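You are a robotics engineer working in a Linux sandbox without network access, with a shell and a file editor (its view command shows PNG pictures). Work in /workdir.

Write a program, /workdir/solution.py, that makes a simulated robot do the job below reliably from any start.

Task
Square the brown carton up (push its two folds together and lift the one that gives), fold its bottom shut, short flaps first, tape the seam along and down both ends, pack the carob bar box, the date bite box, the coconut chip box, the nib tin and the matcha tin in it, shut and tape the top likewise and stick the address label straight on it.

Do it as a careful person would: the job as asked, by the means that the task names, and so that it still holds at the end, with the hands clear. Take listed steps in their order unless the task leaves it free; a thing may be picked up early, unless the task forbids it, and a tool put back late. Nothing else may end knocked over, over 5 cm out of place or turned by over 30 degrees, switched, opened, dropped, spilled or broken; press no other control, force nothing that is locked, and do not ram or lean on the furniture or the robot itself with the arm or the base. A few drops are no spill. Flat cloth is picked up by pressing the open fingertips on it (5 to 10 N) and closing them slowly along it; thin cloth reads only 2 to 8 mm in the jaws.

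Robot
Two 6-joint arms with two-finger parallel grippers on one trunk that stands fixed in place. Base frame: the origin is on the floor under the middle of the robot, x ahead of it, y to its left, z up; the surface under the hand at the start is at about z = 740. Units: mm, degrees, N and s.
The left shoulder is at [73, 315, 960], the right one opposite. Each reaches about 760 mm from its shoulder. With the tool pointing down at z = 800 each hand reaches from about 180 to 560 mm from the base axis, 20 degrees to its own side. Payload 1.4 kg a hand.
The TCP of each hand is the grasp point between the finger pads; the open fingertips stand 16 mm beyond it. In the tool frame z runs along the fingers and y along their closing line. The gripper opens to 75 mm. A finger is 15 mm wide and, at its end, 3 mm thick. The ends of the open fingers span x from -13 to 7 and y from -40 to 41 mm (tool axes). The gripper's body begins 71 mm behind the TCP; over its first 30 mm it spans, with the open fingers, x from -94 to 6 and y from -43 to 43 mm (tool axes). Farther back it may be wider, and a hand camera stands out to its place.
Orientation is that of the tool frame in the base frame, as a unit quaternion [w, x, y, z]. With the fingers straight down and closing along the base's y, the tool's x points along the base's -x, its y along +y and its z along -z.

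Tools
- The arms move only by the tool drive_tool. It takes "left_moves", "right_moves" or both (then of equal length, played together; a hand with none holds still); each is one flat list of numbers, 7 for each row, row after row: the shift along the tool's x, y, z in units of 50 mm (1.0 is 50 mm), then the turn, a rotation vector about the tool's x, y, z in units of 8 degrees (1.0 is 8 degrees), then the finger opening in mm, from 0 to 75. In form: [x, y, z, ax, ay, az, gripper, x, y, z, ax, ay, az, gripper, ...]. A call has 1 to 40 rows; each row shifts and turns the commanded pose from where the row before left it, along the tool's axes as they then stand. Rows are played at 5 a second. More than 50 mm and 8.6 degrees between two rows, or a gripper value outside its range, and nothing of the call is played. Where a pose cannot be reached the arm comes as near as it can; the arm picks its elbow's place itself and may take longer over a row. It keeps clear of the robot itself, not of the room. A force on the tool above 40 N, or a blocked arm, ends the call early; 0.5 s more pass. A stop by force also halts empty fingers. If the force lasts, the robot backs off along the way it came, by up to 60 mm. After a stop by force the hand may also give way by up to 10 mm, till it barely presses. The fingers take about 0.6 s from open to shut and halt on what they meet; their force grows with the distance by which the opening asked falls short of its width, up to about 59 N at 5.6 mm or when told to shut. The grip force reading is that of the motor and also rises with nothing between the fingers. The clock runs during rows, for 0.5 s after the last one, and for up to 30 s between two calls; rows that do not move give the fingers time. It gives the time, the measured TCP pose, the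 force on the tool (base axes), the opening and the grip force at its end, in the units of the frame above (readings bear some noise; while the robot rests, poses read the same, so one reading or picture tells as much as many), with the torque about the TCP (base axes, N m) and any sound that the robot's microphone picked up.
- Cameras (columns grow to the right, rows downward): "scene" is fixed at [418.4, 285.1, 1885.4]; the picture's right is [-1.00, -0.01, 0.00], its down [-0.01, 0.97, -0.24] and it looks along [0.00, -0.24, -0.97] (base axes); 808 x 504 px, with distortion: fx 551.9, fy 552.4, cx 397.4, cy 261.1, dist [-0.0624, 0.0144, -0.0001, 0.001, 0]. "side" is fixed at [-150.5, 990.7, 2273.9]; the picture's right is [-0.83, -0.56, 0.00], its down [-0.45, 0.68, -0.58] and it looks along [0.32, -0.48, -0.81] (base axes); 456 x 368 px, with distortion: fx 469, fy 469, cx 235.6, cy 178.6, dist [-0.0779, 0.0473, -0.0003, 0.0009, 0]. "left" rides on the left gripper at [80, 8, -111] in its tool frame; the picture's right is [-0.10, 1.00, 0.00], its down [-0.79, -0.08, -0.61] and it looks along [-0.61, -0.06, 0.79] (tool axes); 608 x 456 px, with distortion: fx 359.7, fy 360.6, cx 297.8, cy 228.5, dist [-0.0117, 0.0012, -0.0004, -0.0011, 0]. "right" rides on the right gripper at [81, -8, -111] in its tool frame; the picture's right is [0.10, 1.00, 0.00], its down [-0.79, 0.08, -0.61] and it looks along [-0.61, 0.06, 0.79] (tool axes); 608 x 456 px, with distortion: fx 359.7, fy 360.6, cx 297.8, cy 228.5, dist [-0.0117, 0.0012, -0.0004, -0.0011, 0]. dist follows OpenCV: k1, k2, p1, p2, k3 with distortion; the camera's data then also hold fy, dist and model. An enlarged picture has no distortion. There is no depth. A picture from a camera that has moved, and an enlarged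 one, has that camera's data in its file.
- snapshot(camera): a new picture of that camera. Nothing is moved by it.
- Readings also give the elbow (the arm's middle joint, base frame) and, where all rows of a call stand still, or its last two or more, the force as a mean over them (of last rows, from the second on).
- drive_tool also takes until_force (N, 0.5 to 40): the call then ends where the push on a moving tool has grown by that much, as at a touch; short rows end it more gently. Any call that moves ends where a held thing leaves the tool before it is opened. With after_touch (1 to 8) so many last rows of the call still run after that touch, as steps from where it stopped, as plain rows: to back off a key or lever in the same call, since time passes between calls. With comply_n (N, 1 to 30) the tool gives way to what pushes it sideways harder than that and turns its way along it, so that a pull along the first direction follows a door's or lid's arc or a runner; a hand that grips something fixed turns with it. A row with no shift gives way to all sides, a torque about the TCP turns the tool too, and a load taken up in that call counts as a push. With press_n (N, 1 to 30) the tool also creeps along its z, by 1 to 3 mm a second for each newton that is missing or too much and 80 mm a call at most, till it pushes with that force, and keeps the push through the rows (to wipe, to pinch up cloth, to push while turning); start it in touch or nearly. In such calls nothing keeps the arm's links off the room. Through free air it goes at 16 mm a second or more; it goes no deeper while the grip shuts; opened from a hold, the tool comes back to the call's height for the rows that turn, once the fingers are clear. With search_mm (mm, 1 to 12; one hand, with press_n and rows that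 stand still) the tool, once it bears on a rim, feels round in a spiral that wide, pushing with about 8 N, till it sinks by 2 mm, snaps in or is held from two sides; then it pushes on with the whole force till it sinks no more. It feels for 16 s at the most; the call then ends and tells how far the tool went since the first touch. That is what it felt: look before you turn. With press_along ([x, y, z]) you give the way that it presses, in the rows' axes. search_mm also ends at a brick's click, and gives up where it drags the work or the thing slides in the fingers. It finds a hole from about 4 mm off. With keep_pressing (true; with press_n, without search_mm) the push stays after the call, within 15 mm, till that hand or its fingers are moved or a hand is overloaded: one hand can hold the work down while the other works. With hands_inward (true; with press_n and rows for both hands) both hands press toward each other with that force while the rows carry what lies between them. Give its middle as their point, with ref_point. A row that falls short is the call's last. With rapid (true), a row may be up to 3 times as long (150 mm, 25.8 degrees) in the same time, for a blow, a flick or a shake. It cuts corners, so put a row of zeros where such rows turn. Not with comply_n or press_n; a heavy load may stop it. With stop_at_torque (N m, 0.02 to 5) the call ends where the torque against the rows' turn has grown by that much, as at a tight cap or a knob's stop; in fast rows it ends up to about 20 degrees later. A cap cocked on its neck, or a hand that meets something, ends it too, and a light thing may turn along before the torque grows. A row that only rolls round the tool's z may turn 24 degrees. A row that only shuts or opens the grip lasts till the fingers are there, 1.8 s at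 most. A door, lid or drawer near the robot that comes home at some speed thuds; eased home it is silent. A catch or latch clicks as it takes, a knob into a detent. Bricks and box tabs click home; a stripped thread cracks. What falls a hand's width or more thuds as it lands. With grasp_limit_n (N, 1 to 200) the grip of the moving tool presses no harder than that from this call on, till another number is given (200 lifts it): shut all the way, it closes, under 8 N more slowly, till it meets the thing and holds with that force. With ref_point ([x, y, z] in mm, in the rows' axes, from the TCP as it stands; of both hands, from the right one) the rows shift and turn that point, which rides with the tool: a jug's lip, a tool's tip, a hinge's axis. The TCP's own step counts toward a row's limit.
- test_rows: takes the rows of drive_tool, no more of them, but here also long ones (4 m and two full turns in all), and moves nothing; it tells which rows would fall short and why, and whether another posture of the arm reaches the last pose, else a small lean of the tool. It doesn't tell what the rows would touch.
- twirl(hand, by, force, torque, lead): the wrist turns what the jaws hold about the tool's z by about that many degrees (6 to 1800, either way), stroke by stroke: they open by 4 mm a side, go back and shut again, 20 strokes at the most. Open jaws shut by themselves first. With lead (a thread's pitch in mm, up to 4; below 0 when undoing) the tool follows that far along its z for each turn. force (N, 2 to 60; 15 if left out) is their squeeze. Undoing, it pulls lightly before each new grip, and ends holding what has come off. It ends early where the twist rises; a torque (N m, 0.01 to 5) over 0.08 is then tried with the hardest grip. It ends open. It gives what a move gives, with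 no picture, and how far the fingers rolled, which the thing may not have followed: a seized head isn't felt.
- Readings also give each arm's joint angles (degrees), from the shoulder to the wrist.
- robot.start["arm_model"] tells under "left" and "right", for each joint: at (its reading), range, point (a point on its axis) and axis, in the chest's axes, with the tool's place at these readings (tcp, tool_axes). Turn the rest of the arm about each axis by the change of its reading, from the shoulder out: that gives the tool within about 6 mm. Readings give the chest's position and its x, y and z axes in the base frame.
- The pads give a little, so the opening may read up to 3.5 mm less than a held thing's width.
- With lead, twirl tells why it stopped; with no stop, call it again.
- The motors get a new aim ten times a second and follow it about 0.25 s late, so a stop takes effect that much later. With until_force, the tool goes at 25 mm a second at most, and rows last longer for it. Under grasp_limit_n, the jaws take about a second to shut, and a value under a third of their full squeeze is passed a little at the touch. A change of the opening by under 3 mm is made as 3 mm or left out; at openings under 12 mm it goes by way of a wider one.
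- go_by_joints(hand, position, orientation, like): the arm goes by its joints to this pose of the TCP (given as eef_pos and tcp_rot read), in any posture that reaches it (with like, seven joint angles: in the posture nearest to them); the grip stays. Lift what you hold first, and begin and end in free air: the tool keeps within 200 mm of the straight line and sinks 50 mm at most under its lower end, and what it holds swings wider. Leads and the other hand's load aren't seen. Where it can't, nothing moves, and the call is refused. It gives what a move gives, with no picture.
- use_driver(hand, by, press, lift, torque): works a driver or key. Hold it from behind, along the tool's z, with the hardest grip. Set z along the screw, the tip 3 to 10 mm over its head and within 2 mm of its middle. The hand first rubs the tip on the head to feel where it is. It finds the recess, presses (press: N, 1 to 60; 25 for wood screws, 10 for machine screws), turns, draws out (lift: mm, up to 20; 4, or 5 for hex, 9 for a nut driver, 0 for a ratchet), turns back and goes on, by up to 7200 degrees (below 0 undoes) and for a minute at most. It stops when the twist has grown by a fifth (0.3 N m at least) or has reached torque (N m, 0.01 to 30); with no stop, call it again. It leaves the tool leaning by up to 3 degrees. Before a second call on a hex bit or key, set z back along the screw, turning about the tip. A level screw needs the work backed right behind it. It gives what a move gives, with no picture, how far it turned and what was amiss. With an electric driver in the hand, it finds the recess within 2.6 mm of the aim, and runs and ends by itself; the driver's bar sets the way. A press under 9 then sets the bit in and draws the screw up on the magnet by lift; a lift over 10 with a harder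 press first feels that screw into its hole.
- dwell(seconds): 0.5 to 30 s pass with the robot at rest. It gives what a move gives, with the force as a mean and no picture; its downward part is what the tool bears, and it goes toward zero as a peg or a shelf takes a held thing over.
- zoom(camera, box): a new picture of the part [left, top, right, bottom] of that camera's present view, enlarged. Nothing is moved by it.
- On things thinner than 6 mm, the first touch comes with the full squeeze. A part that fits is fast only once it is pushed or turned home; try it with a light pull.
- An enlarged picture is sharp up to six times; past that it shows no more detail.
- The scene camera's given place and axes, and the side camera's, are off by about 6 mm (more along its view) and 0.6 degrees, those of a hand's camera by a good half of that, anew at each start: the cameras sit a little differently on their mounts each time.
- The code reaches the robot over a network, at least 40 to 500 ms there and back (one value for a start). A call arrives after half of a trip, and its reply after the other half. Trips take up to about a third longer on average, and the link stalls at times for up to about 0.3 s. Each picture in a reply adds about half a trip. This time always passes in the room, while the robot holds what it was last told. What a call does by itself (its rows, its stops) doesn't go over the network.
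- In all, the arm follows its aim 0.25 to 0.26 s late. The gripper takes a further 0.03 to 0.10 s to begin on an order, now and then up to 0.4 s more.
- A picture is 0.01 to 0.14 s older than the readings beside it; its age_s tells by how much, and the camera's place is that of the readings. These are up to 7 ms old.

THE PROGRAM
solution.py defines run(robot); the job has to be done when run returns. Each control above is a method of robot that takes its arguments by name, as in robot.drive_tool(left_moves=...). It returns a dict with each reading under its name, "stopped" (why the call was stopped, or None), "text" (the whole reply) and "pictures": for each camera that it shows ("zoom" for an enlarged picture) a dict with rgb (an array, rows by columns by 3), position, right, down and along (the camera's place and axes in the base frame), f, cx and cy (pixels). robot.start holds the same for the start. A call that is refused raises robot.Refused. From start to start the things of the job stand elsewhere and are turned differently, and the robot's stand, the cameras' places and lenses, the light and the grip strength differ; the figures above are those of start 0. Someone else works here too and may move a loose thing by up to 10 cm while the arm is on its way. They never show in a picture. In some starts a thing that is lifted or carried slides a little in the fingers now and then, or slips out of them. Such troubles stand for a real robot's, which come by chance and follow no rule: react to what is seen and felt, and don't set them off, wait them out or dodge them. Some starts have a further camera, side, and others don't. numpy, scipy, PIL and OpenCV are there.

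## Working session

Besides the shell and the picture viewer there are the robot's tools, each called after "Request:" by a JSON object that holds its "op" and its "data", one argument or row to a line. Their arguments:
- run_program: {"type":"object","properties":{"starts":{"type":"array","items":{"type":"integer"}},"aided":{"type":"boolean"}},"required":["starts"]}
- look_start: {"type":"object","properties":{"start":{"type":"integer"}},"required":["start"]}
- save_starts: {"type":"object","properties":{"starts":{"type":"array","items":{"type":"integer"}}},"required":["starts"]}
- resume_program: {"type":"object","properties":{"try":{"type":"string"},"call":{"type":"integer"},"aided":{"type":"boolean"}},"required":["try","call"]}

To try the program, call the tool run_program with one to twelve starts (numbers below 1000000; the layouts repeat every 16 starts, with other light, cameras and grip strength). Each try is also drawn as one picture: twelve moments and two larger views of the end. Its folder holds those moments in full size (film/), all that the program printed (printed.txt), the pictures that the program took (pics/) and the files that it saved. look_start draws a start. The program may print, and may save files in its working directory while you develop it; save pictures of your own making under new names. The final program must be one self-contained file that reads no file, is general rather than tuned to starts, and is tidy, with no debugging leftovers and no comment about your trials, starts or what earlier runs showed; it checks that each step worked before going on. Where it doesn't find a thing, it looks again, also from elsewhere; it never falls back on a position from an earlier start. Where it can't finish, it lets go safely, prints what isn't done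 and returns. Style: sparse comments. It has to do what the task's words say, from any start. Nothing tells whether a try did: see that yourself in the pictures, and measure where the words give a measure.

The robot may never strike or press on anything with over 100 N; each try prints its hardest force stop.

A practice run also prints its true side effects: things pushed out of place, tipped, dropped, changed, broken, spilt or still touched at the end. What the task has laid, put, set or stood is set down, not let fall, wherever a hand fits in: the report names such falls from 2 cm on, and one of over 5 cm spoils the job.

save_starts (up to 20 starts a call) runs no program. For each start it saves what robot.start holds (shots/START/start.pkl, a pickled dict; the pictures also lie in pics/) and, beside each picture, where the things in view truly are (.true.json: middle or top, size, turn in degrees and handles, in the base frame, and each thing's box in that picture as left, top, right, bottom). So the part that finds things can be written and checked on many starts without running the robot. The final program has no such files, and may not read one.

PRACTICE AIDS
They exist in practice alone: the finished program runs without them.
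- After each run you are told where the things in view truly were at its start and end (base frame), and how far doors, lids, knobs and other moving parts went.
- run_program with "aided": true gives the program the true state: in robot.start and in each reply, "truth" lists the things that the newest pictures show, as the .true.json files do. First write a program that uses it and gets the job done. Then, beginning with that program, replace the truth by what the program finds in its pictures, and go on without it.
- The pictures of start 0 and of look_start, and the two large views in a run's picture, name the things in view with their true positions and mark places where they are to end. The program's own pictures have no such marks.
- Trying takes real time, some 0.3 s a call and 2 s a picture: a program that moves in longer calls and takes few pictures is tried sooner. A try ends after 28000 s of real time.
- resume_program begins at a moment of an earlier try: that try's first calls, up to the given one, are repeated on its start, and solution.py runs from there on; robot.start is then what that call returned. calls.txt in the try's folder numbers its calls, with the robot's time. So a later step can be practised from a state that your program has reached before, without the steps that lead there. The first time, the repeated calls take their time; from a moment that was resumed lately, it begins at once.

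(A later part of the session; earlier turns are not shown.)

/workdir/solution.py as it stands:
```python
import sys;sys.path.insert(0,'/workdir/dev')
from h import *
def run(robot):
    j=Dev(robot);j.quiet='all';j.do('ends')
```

View /workdir/pics/m.png

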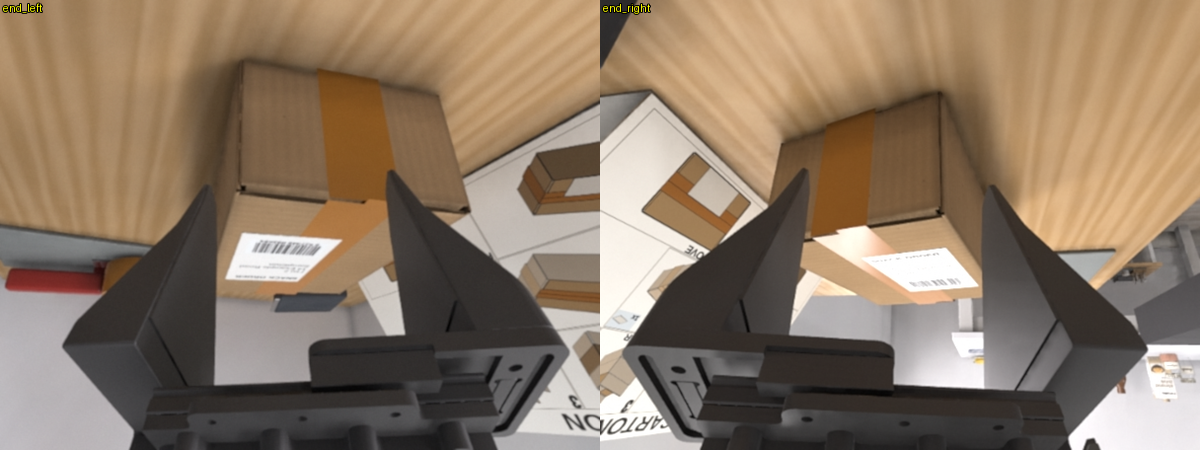

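```bash
cd /workdir && ls && wc -l src/*.py && cat build.py && cat dev/h.py
```

```text
build.py
dev
lg.sh
mont.py
p.sh
pics
rooms
runs
shots
solution.py
src
src_old1
src_old2
src_old3
start0
top.py
  175 src/a_geometry.py
  186 src/b_arms.py
  232 src/c1_view.py
  476 src/c2_eyes.py
  801 src/d_steps.py
 1870 total
import glob,sys
code=''.join(open(f).read() for f in sorted(glob.glob('/workdir/src/*.py')))
open('/workdir/dev/lib.py','w').write(code)
if len(sys.argv)>1 and sys.argv[1]=='final': open('/workdir/solution.py','w').write(code)
else: open('/workdir/solution.py','w').write("import sys;sys.path.insert(0,'/workdir/dev')\nfrom h import *\n"+sys.stdin.read())
"""development harness: truth-backed eyes, notes, resume"""
import sys,pickle,glob
from lib import *
import lib
from PIL import Image
np.set_printoptions(precision=1,suppress=True,linewidth=200)
def I(v):
    if isinstance(v,dict): return '/'.join(I(x) for x in v.values())
    if isinstance(v,Place): return I([*v.origin[:2],v.yaw])
    if isinstance(v,str): return v
    return ','.join(str(int(round(x))) for x in np.atleast_1d(v))
Place.__repr__=lambda s:I(s)
sys.path.insert(0,'/workdir/dev')
from core import project,rays,on_plane
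def true_flat(T):
    """precise flat pose from all listed parts"""
    M={'brown carton':(0,0),'front top flap':(89,0),'front bottom flap':(-89,0),'back wall':(0,-150),'back top flap':(89,-150),'back bottom flap':(-89,-150),
       'left wall':(0,35.2),'left top flap':(85,35.2),'left bottom flap':(-85,35.2),'right wall':(0,-185),'right top flap':(85,-185),'right bottom flap':(-85,-185)}
    assert sum(k in T for k in M)>1
    ks=[k for k in M if k in T];A=np.array([complex(*M[k]) for k in ks]);B=np.array([complex(*T[k]['centre'][:2]) for k in ks])
    r=np.sum((B-B.mean())*np.conj(A-A.mean()));r/=abs(r);o=B.mean()-r*A.mean()
    return Place(o.real,o.imag,deg(np.angle(r)))
_sight=lib.sight_flat
def sight_rec(view,flat):
    r=_sight(view,flat);a=DevArms.one
    pickle.dump(dict(flat=flat,r=r,q={h:a.joints(h) for h in SIDE},rgb=cv2.imencode('.jpg',view.rgb,[1,95])[1],open=np.packbits(view.open>0),view={k:getattr(view,k) for k in('position','axes','focal','centre','dist')}),open(f'sight_{a.calls:04d}.pkl','wb'));return r
lib.sight_flat=sight_rec
class DevArms(Arms):
    calls=0;job=None
    def __init__(s,robot): DevArms.one=s;super().__init__(robot);s.truth={};s.take(robot.start)
    def take(s,r):
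        for t in r.get('truth') or []: s.truth[t['name'].replace('brown carton ','')]=dict(t,seen=s.calls)
    def call(s,control,**kw):
        s.calls+=1;r=super().call(control,**kw);s.take(r)
        if r.get('stopped'):s.job.note('STOP',r['stopped'][:160])
        for l in r['text'].split('\n'):
            if control=='drive_tool' and not l.startswith(('left_','right_','chest','time_s','left joints','right joints','truth','stop','heard')): s.job.note('##',l[:200])
        return r
    def move(s,left=None,right=None,**kw):
        for h,W in(('left',left),('right',right)):
            W=[(w[0],s.aim[h][1] if w[1] is None else w[1]) for w in W or [] if w[0] is not None]
            if W and margin(h,W)<2: w=min(W,key=lambda w:ik(h,*w)[1]);s.job.note('!! reach',h,I(margin(h,W)),I(w[0]),I(ik(h,*w)[0]))
        s.job.save();super().move(left,right,**kw);s.job.save()
    def dwell(s,t): super().dwell(t);s.job.save()
class TrueEyes:
    def __init__(s,arms): s.arms=arms
    def snap(s,*cams):
        for c in cams or('scene','side'):
            if c in s.arms.robot.start.get('pictures',{c:0}) or c!='side' or s.arms.robot.start['time_s']>0:
                try:s.arms.call('snapshot',camera=c)
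                except Trouble:pass
        return {k:t for k,t in s.arms.truth.items() if t['seen']>=s.arms.calls-1}
    def survey(s):
        s.snap();T=s.arms.truth;g=[V(*T[k]['centre']) for k in('carob bar box','coconut chip box')];b=g[0]+(g[1]-g[0])*110/155
        s.table_front=b[0]-175;s.free_span=(T['red tape gun']['centre'][1]+90,b[1]-80);s.note('span',s.free_span,s.table_front)
    def note(s,*a):s.arms.job.note(*a)
    def flat(s,guess=None):
        t=s.snap()['brown carton'];p=Place(*t['centre'][:2],wrap(t['yaw']+90));s.note('flat',p);return p
    def gun(s,guess=None):
        s.snap();t=s.arms.truth['red tape gun'];p=Place(*t['centre'][:2],t['yaw']);s.note('gun',p,t['tilt']);return p
    def label(s,guess=None):
        s.snap();t=s.arms.truth['address label'];return Place(*t['centre'][:2],t['yaw']+90)
    def good(s,name):
        s.snap('scene','left');t=s.arms.truth[name];p=Place(*t['centre'][:2],wrap(t['yaw']+90,180) if 'box' in name else 88)
        s.note(name,s.arms.job.box.local(V(*t['centre'])),wrap(t['yaw']+90-s.arms.job.box.yaw,180),t.get('tilt',0),'old'*(t['seen']<s.arms.calls-1));return p
    def fit(s,show=True):
        T=s.snap();M={'brown carton':V(-76.5,0,0),'back wall':V(76.5,0,0),'left wall':V(0,111.5,0),'right wall':V(0,-111.5,0)}
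        for e,k0 in(('top',1),('bottom',-1)):
            for n,d in(('front',V(-1,0,0)),('back',V(1,0,0)),('left',V(0,1,0)),('right',V(0,-1,0))):
                k=f'{n} {e} flap'
                if k in T: a=rad(T[k]['now']);M[k]=d*(V(76.5,111.5,0)-36*np.sin(a))+V(0,0,k0*(51+36*np.cos(a)))
        ks=[k for k in M if k in T];A=np.array([M[k] for k in ks]);B=np.array([T[k]['centre'] for k in ks])
        U,S,Vt=np.linalg.svd((B-B.mean(0)).T@(A-A.mean(0)));R=U@Vt;c=B.mean(0)-R@A.mean(0);yaw=heading(R[:,1])-90
        if show:s.note('box',c,wrap(yaw-45,180)+45,'top',R[:,2]*100,' '.join(''.join(w[0] for w in k.split()[:2])+f"{T[k]['now']:.0f}" for k in sorted(ks,key=lambda x:x.split()[1:2]+[x]) if 'now' in T[k] and k not in('back wall',)))
        s.T=T;return c,wrap(yaw-45,180)+45,R
    def tube(s,guess):
        c,yaw,R=s.fit();return Place(*c[:2],yaw),[s.T[k]['now'] for k in('left wall','right wall','back wall') if k in s.T][0]
    def box(s,guess,top,short,long):
        c,yaw,R=s.fit();assert abs(R[2,2])>.97;return Place(*c[:2],yaw)
class RecEyes(TrueEyes):
    """true eyes that keep the pictures"""
    def rec(s,kind,args,P=None,r=0,cam='scene'):
        a=s.arms;pics={cam:a.call('snapshot',camera=cam)['pictures'][cam]};n0=a.calls
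        if r:
            c=pics[cam];uv=project(c,P);k=r*c['f']/((np.array(P)-c['position'])@c['along']);H,W=c['rgb'].shape[:2]
            box=[int(x) for x in(max(0,uv[0]-k*W/H),max(0,uv[1]-k),min(W,uv[0]+k*W/H),min(H,uv[1]+k))]
            try:pics['zoom']=a.call('zoom',camera=cam,box=box)['pictures']['zoom']
            except Trouble:pass
        T={k:t for k,t in a.truth.items() if t['seen']>=n0}
        pics={k:dict(p,rgb=cv2.imencode('.png',p['rgb'])[1]) for k,p in pics.items()}
        pickle.dump(dict(kind=kind,args=args,pics=pics,truth=T,old=dict(a.truth),now={k:v for k,v in a.now.items() if k not in('pictures','truth')}),open(f'look_{n0:04d}_{kind}.pkl','wb'))
        s.last=T;return T
    def snap(s,*cams): return s.last
    def survey(s):
        s.rec('survey',(),V(430,-20,740),330);s.rec('side',(),cam='side') if 'side' in s.arms.robot.start['pictures'] else 0
        s.rec('survey',());super().survey()
    def flat(s,guess=None):
        s.rec('flat',(guess,),guess.at(0,-75,0) if guess else V(430,-70,740),230);return super().flat()
    def gun(s,guess=None):
        s.rec('gun',(guess,),s.arms.truth['red tape gun']['centre'],170);return super().gun()
    def gun_below(s,guess): s.rec('gun_below',(guess,),cam='right')
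    def label(s,guess=None):
        if guess:s.rec('label_near',(guess,),cam='right')
        else:s.rec('label',(),s.arms.truth['address label']['centre'],110)
        return super().label()
    def good(s,name,guess=None):
        if guess:s.rec('good_below',(name,guess),cam='left')
        else:s.rec('good',(name,),s.arms.truth[name]['centre'],130 if 'carob' in name else 0)
        return super().good(name)
    def tube(s,guess):
        s.rec('tube',(guess,),guess.at(0,0,80),200);return super().tube(guess)
    def box(s,guess,top,short,long):
        s.rec('box',(guess,top,short,long),guess.at(0,0,top*.7),190 if top>150 else 170);return super().box(guess,top,short,long)
STEPS='survey square stand fold_flaps tape turn_over pack fold_flaps tape gun_back stick_label'.split()
class Dev(Job):
    quiet=()
    def __init__(s,robot,eyes=Eyes):
        old=lib.Arms,lib.Eyes;lib.Arms,lib.Eyes=DevArms,eyes;super().__init__(robot);lib.Arms,lib.Eyes=old;s.arms.job=s
        if robot.start['time_s']>0:
            key=s.key();best=(1e9,None)
            for f in sorted(glob.glob('/workdir/runs/*/state2.pkl'))[::-1][:60]:
                with open(f,'rb') as fh:
                    try:
                        while 1:
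                            k,v=pickle.load(fh);e=np.abs(k-key)[1:].sum()+0.1*abs(k-key)[0]
                            if e<best[0]-1e-6 or (e<best[0]+1e-6 and best[2]==f): best=(e,v,f)
                    except EOFError: pass
            for o,d in zip((s,s.arms,s.eyes),pickle.loads(best[1])): o.__dict__.update(d)
            d=pickle.load(open(glob.glob('/workdir/rooms/%s.pkl'%s.tag)[0],'rb'));s.room,s.eyes.fixed=d
            print('resumed at',s.arms.calls,'err',round(best[0],2));assert best[0]<6
    def lab(s,n):
        a=s.arms;s.view('side',s.box.at(-33,10,130),100,n);s.eyes.snap('scene');t=a.truth['address label']
        s.note(n,s.box.local(V(*t['centre'])),wrap(t['yaw']-s.box.yaw,180),t['tilt'],V(*t['foot_top_z'])-846,'tip',s.box.local(a.tip('right')),a.width('right'))
    off=None
    def saw(s,what,cam,view,found,score,least,guess=None):
        a=s.arms;T={k:t for k,t in a.truth.items() if t['seen']>=a.calls-4};out=[];p=found if isinstance(found,Place) else found[0];t=None
        try:
            if what=='flat carton':
                t=true_flat(T)
                if (s.off is None or a.calls<12) and score>least: s.off=p.origin-t.origin
            elif what=='shut carton': found=(found[0],found[1]*100);t=None
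            elif 'carton' in what:
                e=TrueEyes(a);e.snap=lambda *x:T;c,yaw,R=e.fit(False);t=Place(*c[:2],yaw);end='bottom' if R[2,2]<0 else 'top'
                out=['true',' '.join(k.split()[0][0]+I(T[k]['now']) if k in T else '-' for k in ['left wall']+[f'{n} {end} flap' for n in('back','front','left','right')])]+([I(R[:,2]*100)] if abs(R[2,2])<.99 and what=='carton' else [])
            elif what=='below': t=Place(*(guess.origin-s.off)[:2],guess.yaw)
            else: k=T['red tape gun' if 'gun' in what else what];t=Place(*k['centre'][:2],k['yaw']+(0 if 'gun' in what else 90))
        except Exception as e: pass
        err=['err',I([*(p.origin-s.off-t.origin)[:2],wrap(p.yaw-t.yaw,180)])] if t and s.off is not None else []
        s.note('saw' if score>least else 'MISSED',what,cam or 'hand',p,*([] if p is found else found[1:]),'%.2f'%score,*err,*out)
        pickle.dump(dict(what=what,cam=cam,found=found,score=score,guess=guess,truth=T,top=s.top,off=s.off,rgb=cv2.imencode('.png',view.rgb)[1],open=np.packbits(view.open>0),
            view={k:getattr(view,k) for k in('position','axes','focal','centre','dist')}),open(f'saw_{a.calls:04d}_{what.split()[-1] if what!="flat carton" else "flat"}.pkl','wb'))
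    def survey(s):
        import uuid;s.tag=uuid.uuid4().hex;super().survey();pickle.dump((s.room,s.eyes.fixed),open('/workdir/rooms/%s.pkl'%s.tag,'wb'))
    def state(s,name,cam=None,r=230,z=150):
        a=s.arms;n=a.calls
        if cam: s.view(cam,s.box.at(0,0,z),r,name)
        for c in s.eyes.fixed:
            if c!=cam: a.call('snapshot',camera=c)
        T={k:t for k,t in a.truth.items() if t['seen']>n};e=TrueEyes(a);e.snap=lambda *x:T;c,yaw,R=e.fit(False);end='bottom' if R[2,2]<0.5 else 'top'
        w=[T[k]['now'] for k in('left wall','right wall') if k in T]+[180-T[k]['now'] for k in('back wall',) if k in T]
        print(name,f'#{n}',I(c+s.off-V(0,0,740)),I(yaw),'up',I(R[:,2]*100),'wall',I(w[:1]),' '.join(k[0]+I(T[k]['now']) if k in T else '-' for k in [f'{n} {end} flap' for n in('back','front','left','right')]))
    def trace(s,every=1,cam=None,**kw):
        a=s.arms;old=a.move;k=[0]
        def move(*x,**y):
            old(*x,**y);k[0]+=1
            if k[0]%every==0: s.state('t%02d'%k[0],cam,**kw)
        a.move=move
    def key(s): n=s.arms.now;return np.r_[n['time_s'],n['left_eef_pos'],n['right_eef_pos']]
    def save(s):
        v=[{k:x for k,x in o.__dict__.items() if k not in('arms','eyes','robot','now','job','quiet','cams','note','last','room','fixed','move')} for o in(s,s.arms,s.eyes)]
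        with open('state2.pkl','ab') as f: pickle.dump((s.key(),pickle.dumps(v)),f)
    def note(s,*a):
        t=' '.join([f'#{s.arms.calls}',*[I(x) for x in a]]);open('log.txt','a').write(t+'\n')
        if a[:2]==('FAILED','END') or (a[0] not in s.quiet and s.quiet!='all'): print(t)
    def do(s,*names):
        for n in names:
            try: n() if callable(n) else getattr(s,n)()
            except Trouble as e:
                import traceback;s.note('FAILED','END',str(e),str([f.name for f in traceback.extract_tb(e.__traceback__)][1:]));return False
            s.save();open('log.txt','a').write(f"== {getattr(n,'__name__',n)} done #{s.arms.calls} t{s.arms.now['time_s']:.0f}\n")
        return True
    def view(s,cam,P,r,name):
        if not hasattr(s,'cams'): s.cams={}
        if cam in SIDE or cam not in s.cams: s.cams[cam]=s.arms.call('snapshot',camera=cam)['pictures'][cam]
        c=p=s.cams[cam]
        if r:
            uv=project(c,P);k=max(15,r*c['f']/((np.array(P)-c['position'])@c['along']));H,W=c['rgb'].shape[:2];uv=np.clip(uv,20,[W-20,H-20])
            p=s.arms.call('zoom',camera=cam,box=[int(x) for x in(max(0,uv[0]-k),max(0,uv[1]-k),min(W,uv[0]+k),min(H,uv[1]+k))])['pictures']['zoom']
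        Image.fromarray(p['rgb']).save(name+'.png');pickle.dump((p,dict(s.arms.truth),{k:v for k,v in s.arms.now.items() if k not in('pictures','truth')}),open(name+'.pkl','wb'))
    def test(s,hand,w):
        a=s.arms;p,R=links(hand,a.build[hand].joints(*w[:2]))[4:];p0,R0=a.sent[hand]
        t=a.call('test_rows',**{hand+'_moves':np.r_[R0.T@(p-p0)/50,rotvec(R0.T@R)/8,w[2] or 70].tolist()})['text']
        return t
    def ends(s):
        """turns the finished carton so that the hands' cameras see both ends"""
        a=s.arms;s.view('scene',s.box.at(0,0,100),150,'end');b=s.box;g=Place(400,-20,10)
        c=b.at(0,-55,0);R=rz(-50)@ry(-12)@DOWN
        def w(t,z): return c+rz(b.yaw-t)@V(-88,145,z)-16*R[:,2],R,0
        a.go('left',w(-10,170),by_joints=True);a.go('left',w(-10,45),speed=12);a.go('left',*[w(t,45) for t in range(0,56,5)],speed=8)
        a.go('left',w(45,45),w(45,170),speed=12);a.park();g=Place(*(c+rz(b.yaw-52)@V(0,55,0))[:2],b.yaw-52)
        for h,k in SIDE.items():
            R=rz(g.yaw-k*65)@ry(-28)@DOWN;p=g.at(0,113*k,50)-R@(V(80,8*k,-111)+250*V(-.39,0,.92))
            a.go(h,(p,R,75),by_joints=True,hold=3);s.view(h,None,0,'end_'+h);a.park(h)
```

```bash
cd /workdir && sed -n 1,420p src/d_steps.py
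```

```text
FOLD_AT = Place(388, -8, 13)  # both hands reach the short flaps here
TAPE_AT = Place(445, -20, 60)  # here the gun passes the holding arm
ROLLER, ROLL = V(141.5, -50.5, 0), V(37, 8.5, 0)  # in the gun's frame
GUN_Z = 37
TURN_GRIP, TAPE_GRIP = V(-52, -17.5, 0), V(-38, -17.5, 0)
TURN_HAND, TAPE_HAND = ry(-18) @ DOWN, ry(-10) @ DOWN @ rz(180)
CLAMP_HAND = {"left": rz(210) @ ry(-60) @ DOWN @ rz(-45), "right": rz(15) @ ry(-55) @ DOWN @ rz(100)}
# Where each good goes in the carton (across, along, underside), and the hand's pitch as it takes and leaves it
STOW = {"carob bar box": (33, -30, 8, 14, 14), "date bite box": (-33, -30, 8, 14, 14),
        "coconut chip box": (-31, -28, 44, 14, 14), "nib tin": (31, -57, 40, 20, 24), "matcha tin": (31, 1, 40, 16, 5)}
LABEL_HAND, LABEL_X = ry(-63) @ DOWN @ rz(-90), -29
PAD = 7  # from a fingertip's middle to what it touches
FLAP_END = 90, 60  # place and pitch of a pinch that keeps the hand clear of the other flaps
FOLDED = 33  # a flap that has been folded springs back no farther
HOLD = 21  # N with which the left hand keeps the carton down


def along_seam(pitch, lean=0):
    """Fingers closing across the seam, pointing away from its near end and, by lean, to the near side."""
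    return rz(-90) @ rx(-lean) @ ry(-pitch) @ DOWN


def on_flap(half, angle, r, off):
    """Outward and upward place of a point that stands off a flap's outer face."""
    a = rad(angle)
    return half - r * np.sin(a) + off * np.cos(a), r * np.cos(a) + off * np.sin(a)


class Job:
    def __init__(self, robot):
        self.arms = Arms(robot)
        self.eyes = Eyes(self.arms)
        self.top, self.flaps = TALL, np.zeros(4)
        self.gun = None

    def survey(self):
        eyes = self.eyes
        eyes.clear_the_view()
        self.arms.park()
        self.box = eyes.first_flat()
        for _ in range(3):
            learnt = all(eyes.calibrate(h, self.box) for h in SIDE)
            self.box, before = eyes.flat(self.box), self.box
            if learnt and self.box.near(before, 3, 1):
                break
        else:
            raise Trouble("the hands' cameras did not see the carton well")
        self.room = Room(eyes.look("scene"), self.box)
        walls = rim((-80, 80), (-114, 114))
        self.fold_at = self.room.nearest(FOLD_AT, walls)
        self.tape_at = self.room.nearest(TAPE_AT, np.vstack([walls, rim((-25, 25), (-195, 0))]))
        self.gun = self.gun_home = eyes.gun(eyes.gun(Place(400, -400, 0), 330))
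        self.label = eyes.label(eyes.label(Place(*self.gun.origin[:2] + V(180, 0), 0), 330))
        self.goods, near = {}, Place(400, 200, 90)
        for name in GOODS:
            near = self.goods[name] = eyes.good(name, eyes.good(name, near, 300 if len(self.goods) == 0 else 220), 20)
        self.note("places", self.fold_at, self.tape_at, self.arms.rest["left"][0], self.arms.rest["right"][0])

    def withdraw(self):
        """Lets go of the carton and takes the hands out of the way."""
        arms = self.arms
        arms.untrim()
        for h in SIDE:
            p, R = arms.pose(h)
            if np.linalg.norm(p - arms.rest[h][0]) > 60:
                with suppress(Trouble):
                    arms.go(h, (p, R, max(arms.grip[h], 30)), push=FREE[h], speed=99, spin=20, hold=3)
                    back = p - 55 * R[:, 2] + 15 * UP
                    arms.go(h, (back, R, None), (V(*back[:2], max(back[2], TABLE + self.top + 95)), R, None), speed=15, hold=0)
        arms.park()

    def attempt(self, action, *arguments):
        """Tells whether the action ran to its end; if it did not, the hands are taken away."""
        try:
            action(*arguments)
            return True
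        except Trouble as trouble:
            self.note("FAILED", action.__name__, str(trouble)[:90])
            self.withdraw()
            return False

    def see_box(self, guess=None, flaps=None):
        """The flaps are taken to stand as expected, or else as they last did."""
        likely = [self.flaps] if flaps is None else [V(*flaps), self.flaps]
        self.box, self.shear, self.flaps = self.eyes.box(guess or self.box, self.top, likely)

    def slide(self, start, end):
        """Slides the flat carton's middle from start to end under the fingertips of both hands."""
        arms = self.arms

        def tips(k, up):
            frame, pair = start.towards(end, k), {}
            for h, s in SIDE.items():
                p = frame.origin + rz((k - 0.5) * (end.yaw - start.yaw)) @ V(0, s * 95, 9 + up)
                far = p - shoulder(h)
                R = rz(heading(far)) @ ry(-np.interp(np.hypot(*far[:2]), [400, 540], [12, 26])) @ DOWN
                pair[h] = (p - 16 * R[:, 2], R, 0)
            return pair

        arms.move(**both(tips(0, 110)), by_joints=True, hold=0)
        arms.move(**both(tips(0, 25)), hold=0)
        arms.move(**both(tips(0, 3)), speed=6, hold=0)
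        arms.move(push={h: -4 * UP for h in SIDE})
        way = {h: tips(1, 0)[h][0] - tips(0, 0)[h][0] for h in SIDE}
        push = {h: 3 * w / max(np.linalg.norm(w), 10) - 3.5 * UP for h, w in way.items()}
        arms.move(**both(*[tips(k, 3) for k in np.linspace(0, 1, 7)[1:]]), speed=7, push=push, hold=3)
        for _ in range(2):
            self.note("slide lag", *[arms.aim[h][0] - arms.pose(h)[0] for h in SIDE])
            for h in SIDE:
                arms.trim(h, [UP], 0.8)
            arms.move(push=push)
        self.note("slide lag", *[arms.aim[h][0] - arms.pose(h)[0] for h in SIDE])
        arms.untrim()
        arms.move(push=FREE)
        arms.move(**both(tips(1, 25), tips(1, 110)), speed=20, hold=0)
        arms.park()

    def lay_out(self):
        for _ in range(10):
            middle = self.box.moved(y=-75)
            end = self.room.next_slide(middle)
            if end is None:
                return
            self.note("slide", end.moved(y=75))
            self.attempt(self.slide, middle, end)
            self.box = self.eyes.flat(middle.towards(end, 0.7).moved(y=75), 60)
        raise Trouble("the flat carton would not slide into place")

    def raise_fold(self, lean, rise, force):
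        """Pushes the folds together and swings the one that rises over, a little past square."""
        arms, flat = self.arms, self.box
        C = flat.axes

        def folds(gap, z):
            return {"left": flat.tip(0, 115 + gap, z[0], rx(-22) @ rz(25) @ ry(-10) @ DOWN, 0),
                    "right": flat.tip(0, -265 - gap, z[1], rx(-lean) @ rz(-25 * (lean < 0)) @ ry(-10) @ DOWN, 0)}

        def squeeze(left, down, right):
            return {"left": C @ V(0, -left, -down), "right": C @ V(0, right, 0)}

        def backstop(t):
            k = np.clip((t - 24) / 48, 0, 1)
            return flat.tip(0, 115, floor[0], rx(-22 - 13 * k) @ rz(25 - 25 * k) @ ry(-10) @ DOWN)

        def lifter(t):
            slant = np.interp(t, [39, 72, 102], [8, 20, 12])
            over = rx(-max(slant, t - 90)) @ UP * np.clip((t - 15) * 0.7, 0, 20)
            return flat.tip(*V(0, -113, floor[1]) + rx(-t) @ V(0, -150, 0) - over, rx(-slant) @ ry(-10 - t / 9) @ DOWN)

        def swing(start, end, force, hold=0):
            ts = np.linspace(start, end, abs(end - start) // 3 + 1)[1:]
            diagonal = unit(V(0, 220 + 150 * np.cos(rad(end)), -150 * np.sin(rad(end))))
            arms.move(left=[backstop(t) for t in ts], right=[lifter(t) for t in ts], hold=hold,
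                      push={"left": C @ V(0, -0.7 * force, -5), "right": force * C @ diagonal})

        arms.move(**both(folds(12, (150, 150))), by_joints=True, hold=0)
        arms.move(**both(folds(12, (22, 22))))
        arms.move(**both(folds(12, (-3, -3))), speed=4)
        floor = V(*[arms.tip(h)[2] - TABLE for h in SIDE])
        z = floor + V(0, rise)
        arms.move(**both(folds(12, z)), speed=3)
        arms.move(**both(folds(0, z)), speed=4, push=squeeze(4, 3, 3))
        arms.move(hold=3, push=squeeze(12, 6, 13))
        self.note("folds", floor, *[flat.local(arms.tip(h)) for h in SIDE])
        if np.linalg.norm(arms.tip("left") - arms.tip("right")) < 352:
            raise Trouble("a finger slipped over the fold")
        arms.move(**both(folds(0, z + V(0, 8))), speed=2, hold=3, ramp=6, push=squeeze(0.86 * force, 0.37 * force, force))
        self.note("squeezed", *[flat.local(arms.tip(h)) for h in SIDE], *[arms.now[h + "_wrist_force"] for h in SIDE])
        arms.go("right", folds(-3, z + V(0, 32))["right"], speed=3, hold=0)
        swing(15, 24, 10)
        swing(24, 51, 4)
        swing(51, 72, 3, 2)
        self.note("lag", (arms.aim["right"][0] - arms.pose("right")[0]) @ C)
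        lag = (arms.aim["right"][0] - arms.pose("right")[0]) @ C[:, 1]
        if lag > 32:
            swing(72, 15, 3)
        if not 0 < lag < 32:
            raise Trouble("the fold did not rise")
        swing(72, 114, 4)
        arms.shift("right", C @ V(0, 44, -32), speed=6)
        arms.dwell(12)
        self.note("over", *[flat.local(arms.tip(h)) for h in SIDE])
        p, stop = arms.aim["right"][0], backstop(114)[0]
        arms.go("right", (p + C @ V(0, -110, 50), None, None), (p + C @ V(0, -210, 60), None, None),
                speed=12, hold=0, push=FREE["right"])
        arms.move(push=FREE)
        arms.move(left=[(stop + C @ V(0, 20, 30), None, None), (stop + C @ V(0, 70, 170), None, None)],
                  right=[(p + C @ V(0, -220, 115), None, None)], hold=0)
        arms.park()

    def square(self):
        for way in ((-12, 5, 28), (-12, 4, 33), (10, 0, 30), (-12, 6, 35), (-12, 3, 30), (10, 1, 35), (-12, 7, 33), (-12, 5, 38)):
            self.lay_out()
            if self.attempt(self.raise_fold, *way):
                with suppress(Trouble):
                    self.box, angle = self.eyes.tube(self.box)
                    if abs(angle - 90) < 18:
                        return
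            self.box = self.eyes.flat(self.box, 60)
        raise Trouble("the carton would not open")

    def shut_on(self, hand, what, least, most, limit=200):
        self.arms.fingers(hand, 0, hold=3 if limit == 200 else 5, grasp_limit_n=limit)
        self.note(what, self.arms.width(hand))
        if not least < self.arms.width(hand) < most:
            raise Trouble(f"the {hand} hand missed the {what}")

    def swing_up(self, goal):
        """Lifts the lying carton by its upper bottom flap and stands it bottom up."""
        arms, tube = self.arms, self.box

        def hand(pitch):
            return ry(-pitch) @ DOWN @ rz(-90)

        def holding(x, z):
            return goal.tip(*V(x, 0, z) - 35 * hand(20)[:, 2], hand(20))

        A = hand(45)
        inward, across = A[:, 2], unit(V(1, 0, 1))
        edge = V(-125.5, 0, 155) + 40 * inward + 20 * across
        arms.go("right", tube.tip(*edge - 90 * inward + 40 * UP, A, 75), by_joints=True, hold=0)
        arms.go("right", tube.tip(*edge - 60 * inward, A), tube.tip(*edge, A), speed=15)
        arms.go("right", tube.tip(*edge + 72 * across, A), speed=12, hold=0)
        self.shut_on("right", "flap", 1.2, 8)
        arms.go("right", holding(-65, 245), speed=14, spin=4)
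        arms.go("right", *[holding(228 * np.sin(rad(a)) - 75, 228 * np.cos(rad(a))) for a in (10, 20, 30, 41)], speed=12)
        arms.fingers("right", 75)
        arms.shift("right", 10 * UP - 75 * arms.aim["right"][1][:, 2])
        arms.park()

    def stand(self):
        goal = self.fold_at.moved(x=5, y=-5, yaw=-2)
        for _ in range(4):
            done = self.attempt(self.swing_up, goal)
            if not done:
                with suppress(Trouble):
                    self.box = self.eyes.tube(self.box)[0]
                    continue
            with suppress(Trouble):
                return self.see_box(goal)
            self.box = self.eyes.tube(self.box)[0]
        raise Trouble("the carton would not stand up")

    def pinch(self, place, y, pitch, lean, r, opening=None):
        """The left hand's fingers astride the far long flap, r from its crease."""
        return place.tip(*V(76.7, y, self.top - 2) + ry(-lean) @ V(0, 0, r), along_seam(pitch, -lean), opening)

    def take_flap(self, y, pitch, lean, r):
        arms = self.arms
        arms.go("left", self.pinch(self.box, y + 25, pitch, lean, 112, 62), by_joints=True, hold=0)
        arms.go("left", self.pinch(self.box, y, pitch, lean, r, 62 if lean < 30 else 36), speed=12)
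        arms.settle("left")
        self.shut_on("left", "flap", 1.2, 8)

    def tow(self, goal, *hold):
        self.arms.go("left", *[self.pinch(self.box.towards(goal, k), *hold) for k in (0.25, 0.5, 0.75, 1)], speed=8, spin=3)
        self.arms.settle("left")
        self.box = goal

    def leave_flap(self, y, pitch, lean, r):
        self.arms.fingers("left", 40)
        self.arms.untrim("left")
        self.arms.go("left", self.pinch(self.box, y + 25, pitch, lean, 112), speed=12, hold=0)

    def drag(self, goal):
        hold = (40, 35, self.flaps[0], 45) if self.flaps[2] < 40 else (*FLAP_END, self.flaps[0], 45)
        self.take_flap(*hold)
        self.tow(goal, *hold)
        self.leave_flap(*hold)
        self.arms.park("left")

    def place(self, goal, mm=15, degrees=5):
        """Moves the open carton by its far long flap."""
        for i in range(4):
            if self.box.near(goal, mm + 4 * i, degrees + i):
                return
            self.attempt(self.drag, goal)
            self.see_box()
        if not self.box.near(goal, mm + 20, degrees + 6):
            raise Trouble("the carton would not move into place")

    def fold(self, fingers, half, hinge, end, start=0, brace=0):
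        """Folds flaps inward under the given fingers, with a push that follows the angle and radius that they read.

        The other hand, if one folds alone, holds against it and presses down by brace. Gives the way back.
        """
        arms, box = self.arms, self.box
        out = {h: SIDE[h] * (V(0, 1, 0) if half > 100 else V(1, 0, 0)) for h in fingers}

        def radius(a):
            return np.interp(a, [30, 90], [58, 50])

        def tips(a, away=0, up=0):
            x, z = on_flap(half, a, radius(a), PAD)
            return {h: box.tip(*spot + out[h] * (x + away) + UP * (hinge + z + up), attitude, grip)
                    for h, (spot, attitude, grip) in fingers.items()}

        arms.move(**both(tips(start, 22, 50), hands=fingers), by_joints=True, hold=0)
        arms.move(**both(tips(start, 22), hands=fingers), speed=10)
        arms.settle(*fingers)
        arms.move(**both(tips(start), hands=fingers), speed=10)
        force, angle, stalled = {h: V(2, 0) for h in fingers}, dict.fromkeys(fingers, start), 0
        while min(angle.values()) < end and stalled < 5:
            least = min(angle.values())
            goal = min(least + 14, end + 9)
            c, s = np.cos(rad(goal - 6)), np.sin(rad(goal - 6))
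            push = {h: box.axes @ (f[0] * (-c * out[h] - s * UP) + f[1] * (c * UP - s * out[h])) for h, f in force.items()}
            push.update({h: -sum(push.values()) * V(0.7, 0.7, 0) - brace * UP for h in SIDE if h not in fingers})
            arms.move(**both(tips(goal), hands=fingers), speed=8, hold=1, ramp=2, push=push)
            for h in fingers:
                p = box.local(arms.tip(h)) - fingers[h][0]
                x, z = half - p @ out[h], p[2] - hinge
                r = np.hypot(x, z)
                angle[h] = deg(np.arctan2(x, z) + np.arcsin(min(1, PAD / r)))
                force[h] = np.clip(force[h] + V((goal - angle[h] - 3) * 0.22, (radius(angle[h]) - r) * 0.2), [1, -5], [20, 6])
            self.note("fold", goal, angle, force)
            stalled = stalled + 1 if min(angle.values()) < least + 1.5 else 0
        return both(tips(end - 20, 0, 4), tips(45, 10, 20), tips(20, 10, 55), hands=fingers)

    def leave_folds(self, way_back):
        self.arms.untrim()
        self.arms.move(**way_back, speed=15, hold=0, push=FREE)
        self.arms.park()

    def fold_short(self):
        """Two spread fingertips on each flap also keep the walls square."""
        fingers = {h: (V(0, 0, 0), rz(90 - 90 * s) @ along_seam(27), 52) for h, s in SIDE.items()}
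        self.leave_folds(self.fold(fingers, 111.7, self.top - 5.7, 97))

    def trap_short(self):
        """Presses the short flaps flat and, as they would spring back, bends the far long flap over their edges."""
        arms, box = self.arms, self.box

        def bridge(z):
            return box.tip(-14, 59, self.top + z, ry(-12) @ rz(6) @ along_seam(-39), 0)

        arms.go("right", bridge(105), by_joints=True, hold=0)
        arms.go("right", bridge(62), speed=15)
        arms.settle("right")
        arms.go("right", bridge(2), speed=8, push=-5 * UP, ramp=9)
        arms.settle("right")
        self.take_flap(*FLAP_END, self.flaps[0], 42)
        arms.go("left", *[self.pinch(box, *FLAP_END, lean, 42) for lean in (15, 28)], spin=4)
        arms.untrim("right")
        arms.go("right", bridge(40), speed=12, hold=0, push=FREE["right"])
        arms.shift("right", box.axes @ V(-10, -50, 70), hold=0)
        arms.park("right")

    def crease_far(self):
        """Bends the far long flap so far that, let go, it keeps the short ones down."""
        def lean_to(*leans, hold=0):
            self.arms.go("left", *[self.pinch(self.box, *FLAP_END, lean, 42) for lean in leans], spin=4, hold=hold)

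        self.trap_short()
        lean_to(40, 50)
        self.tow(self.tape_at, *FLAP_END, 50, 42)
        lean_to(60, 70, hold=20)
        lean_to(56, 42, 28, hold=2)
        self.leave_flap(*FLAP_END, 28, 42)
        self.arms.park("left")

    def fold_long(self):
        """The far flap goes first, against a brace on the near wall; pressed flat, it frees the near one of the short ones."""
        arms, (far, near) = self.arms, self.flaps[:2]

        def wall(away, up=0):
            return self.box.tip(-78.5 - PAD - away, 0, self.top - 28 + up, ry(-50) @ DOWN, 70)

        arms.go("right", wall(45, 70), by_joints=True, hold=0)
        arms.go("right", wall(18), speed=15)
        arms.settle("right")
        arms.go("right", wall(0), speed=6)
        way_back = self.fold({"left": (V(0, 0, 0), along_seam(27, 25), 0)}, 76.7, self.top - 2, 81, far - 3)
        arms.move(push={"left": -16 * UP, "right": FREE["right"]})
        arms.untrim("right")
        arms.go("right", wall(25), wall(30, 70), speed=15, hold=0)
        way_back.update(self.fold({"right": (V(0, 0, 0), ry(-43) @ DOWN, 70)}, 76.7, self.top - 2, 81, near, 16))
        self.leave_folds(way_back)

    def fold_flaps(self):
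        """Folds the short flaps, then the long ones, going by what the flaps are seen to do."""
        for _ in range(9):
            far, near, short = *self.flaps[:2], min(self.flaps[2:])
            if short < FOLDED < max(far, near):
                break
            if min(far, near) > FOLDED:
                return
            if short < FOLDED:
                place, action, outcome = self.fold_at, self.fold_short, [0, 0, 55, 55]
            elif far < 18:
                place, action, outcome = self.fold_at, self.crease_far, [30, near, 82, 86]
            else:
                place, action, outcome = self.tape_at, self.fold_long, [47, 47, 86, 86]
            self.place(place, 22, 8)
            self.attempt(action)
            self.see_box(flaps=outcome)
        raise Trouble("the flaps would not stay folded")

    def at_gun(self, place, spot, attitude, up, grip=None):
        return place.at(*spot + UP * (GUN_Z + up)), place.axes @ attitude, grip

    def see_gun(self):
        """If someone has moved the gun, its home has moved with it."""
        left, self.gun = self.gun, self.eyes.gun(self.gun)
        if not self.gun.near(left, 22, 12):
            self.gun_home = self.gun.moved(*left.local(self.gun_home.origin)[:2], self.gun_home.yaw - left.yaw)

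    def grasp_gun(self, spot, attitude, trust=0):
        """The hand's own view corrects the aim across the handle and, as far as it is trusted, along it."""
        arms = self.arms
        arms.go("right", self.at_gun(self.gun, spot, attitude, 120, 60), by_joints=True, spin=8, hold=0)
        arms.go("right", self.at_gun(self.gun, spot, attitude, 45))
        arms.settle("right")
        seen = self.eyes.below("right", see_gun, self.gun, 0.25)
        if not seen.near(self.gun, 40, 12):
            raise Trouble("the tape gun is not where it was")
        self.gun = self.gun.moved(*self.gun.local(seen.origin)[:2] * V(trust, 0.8), 0.5 * (seen.yaw - self.gun.yaw))
        arms.go("right", self.at_gun(self.gun, spot, attitude, 0), speed=8)
```

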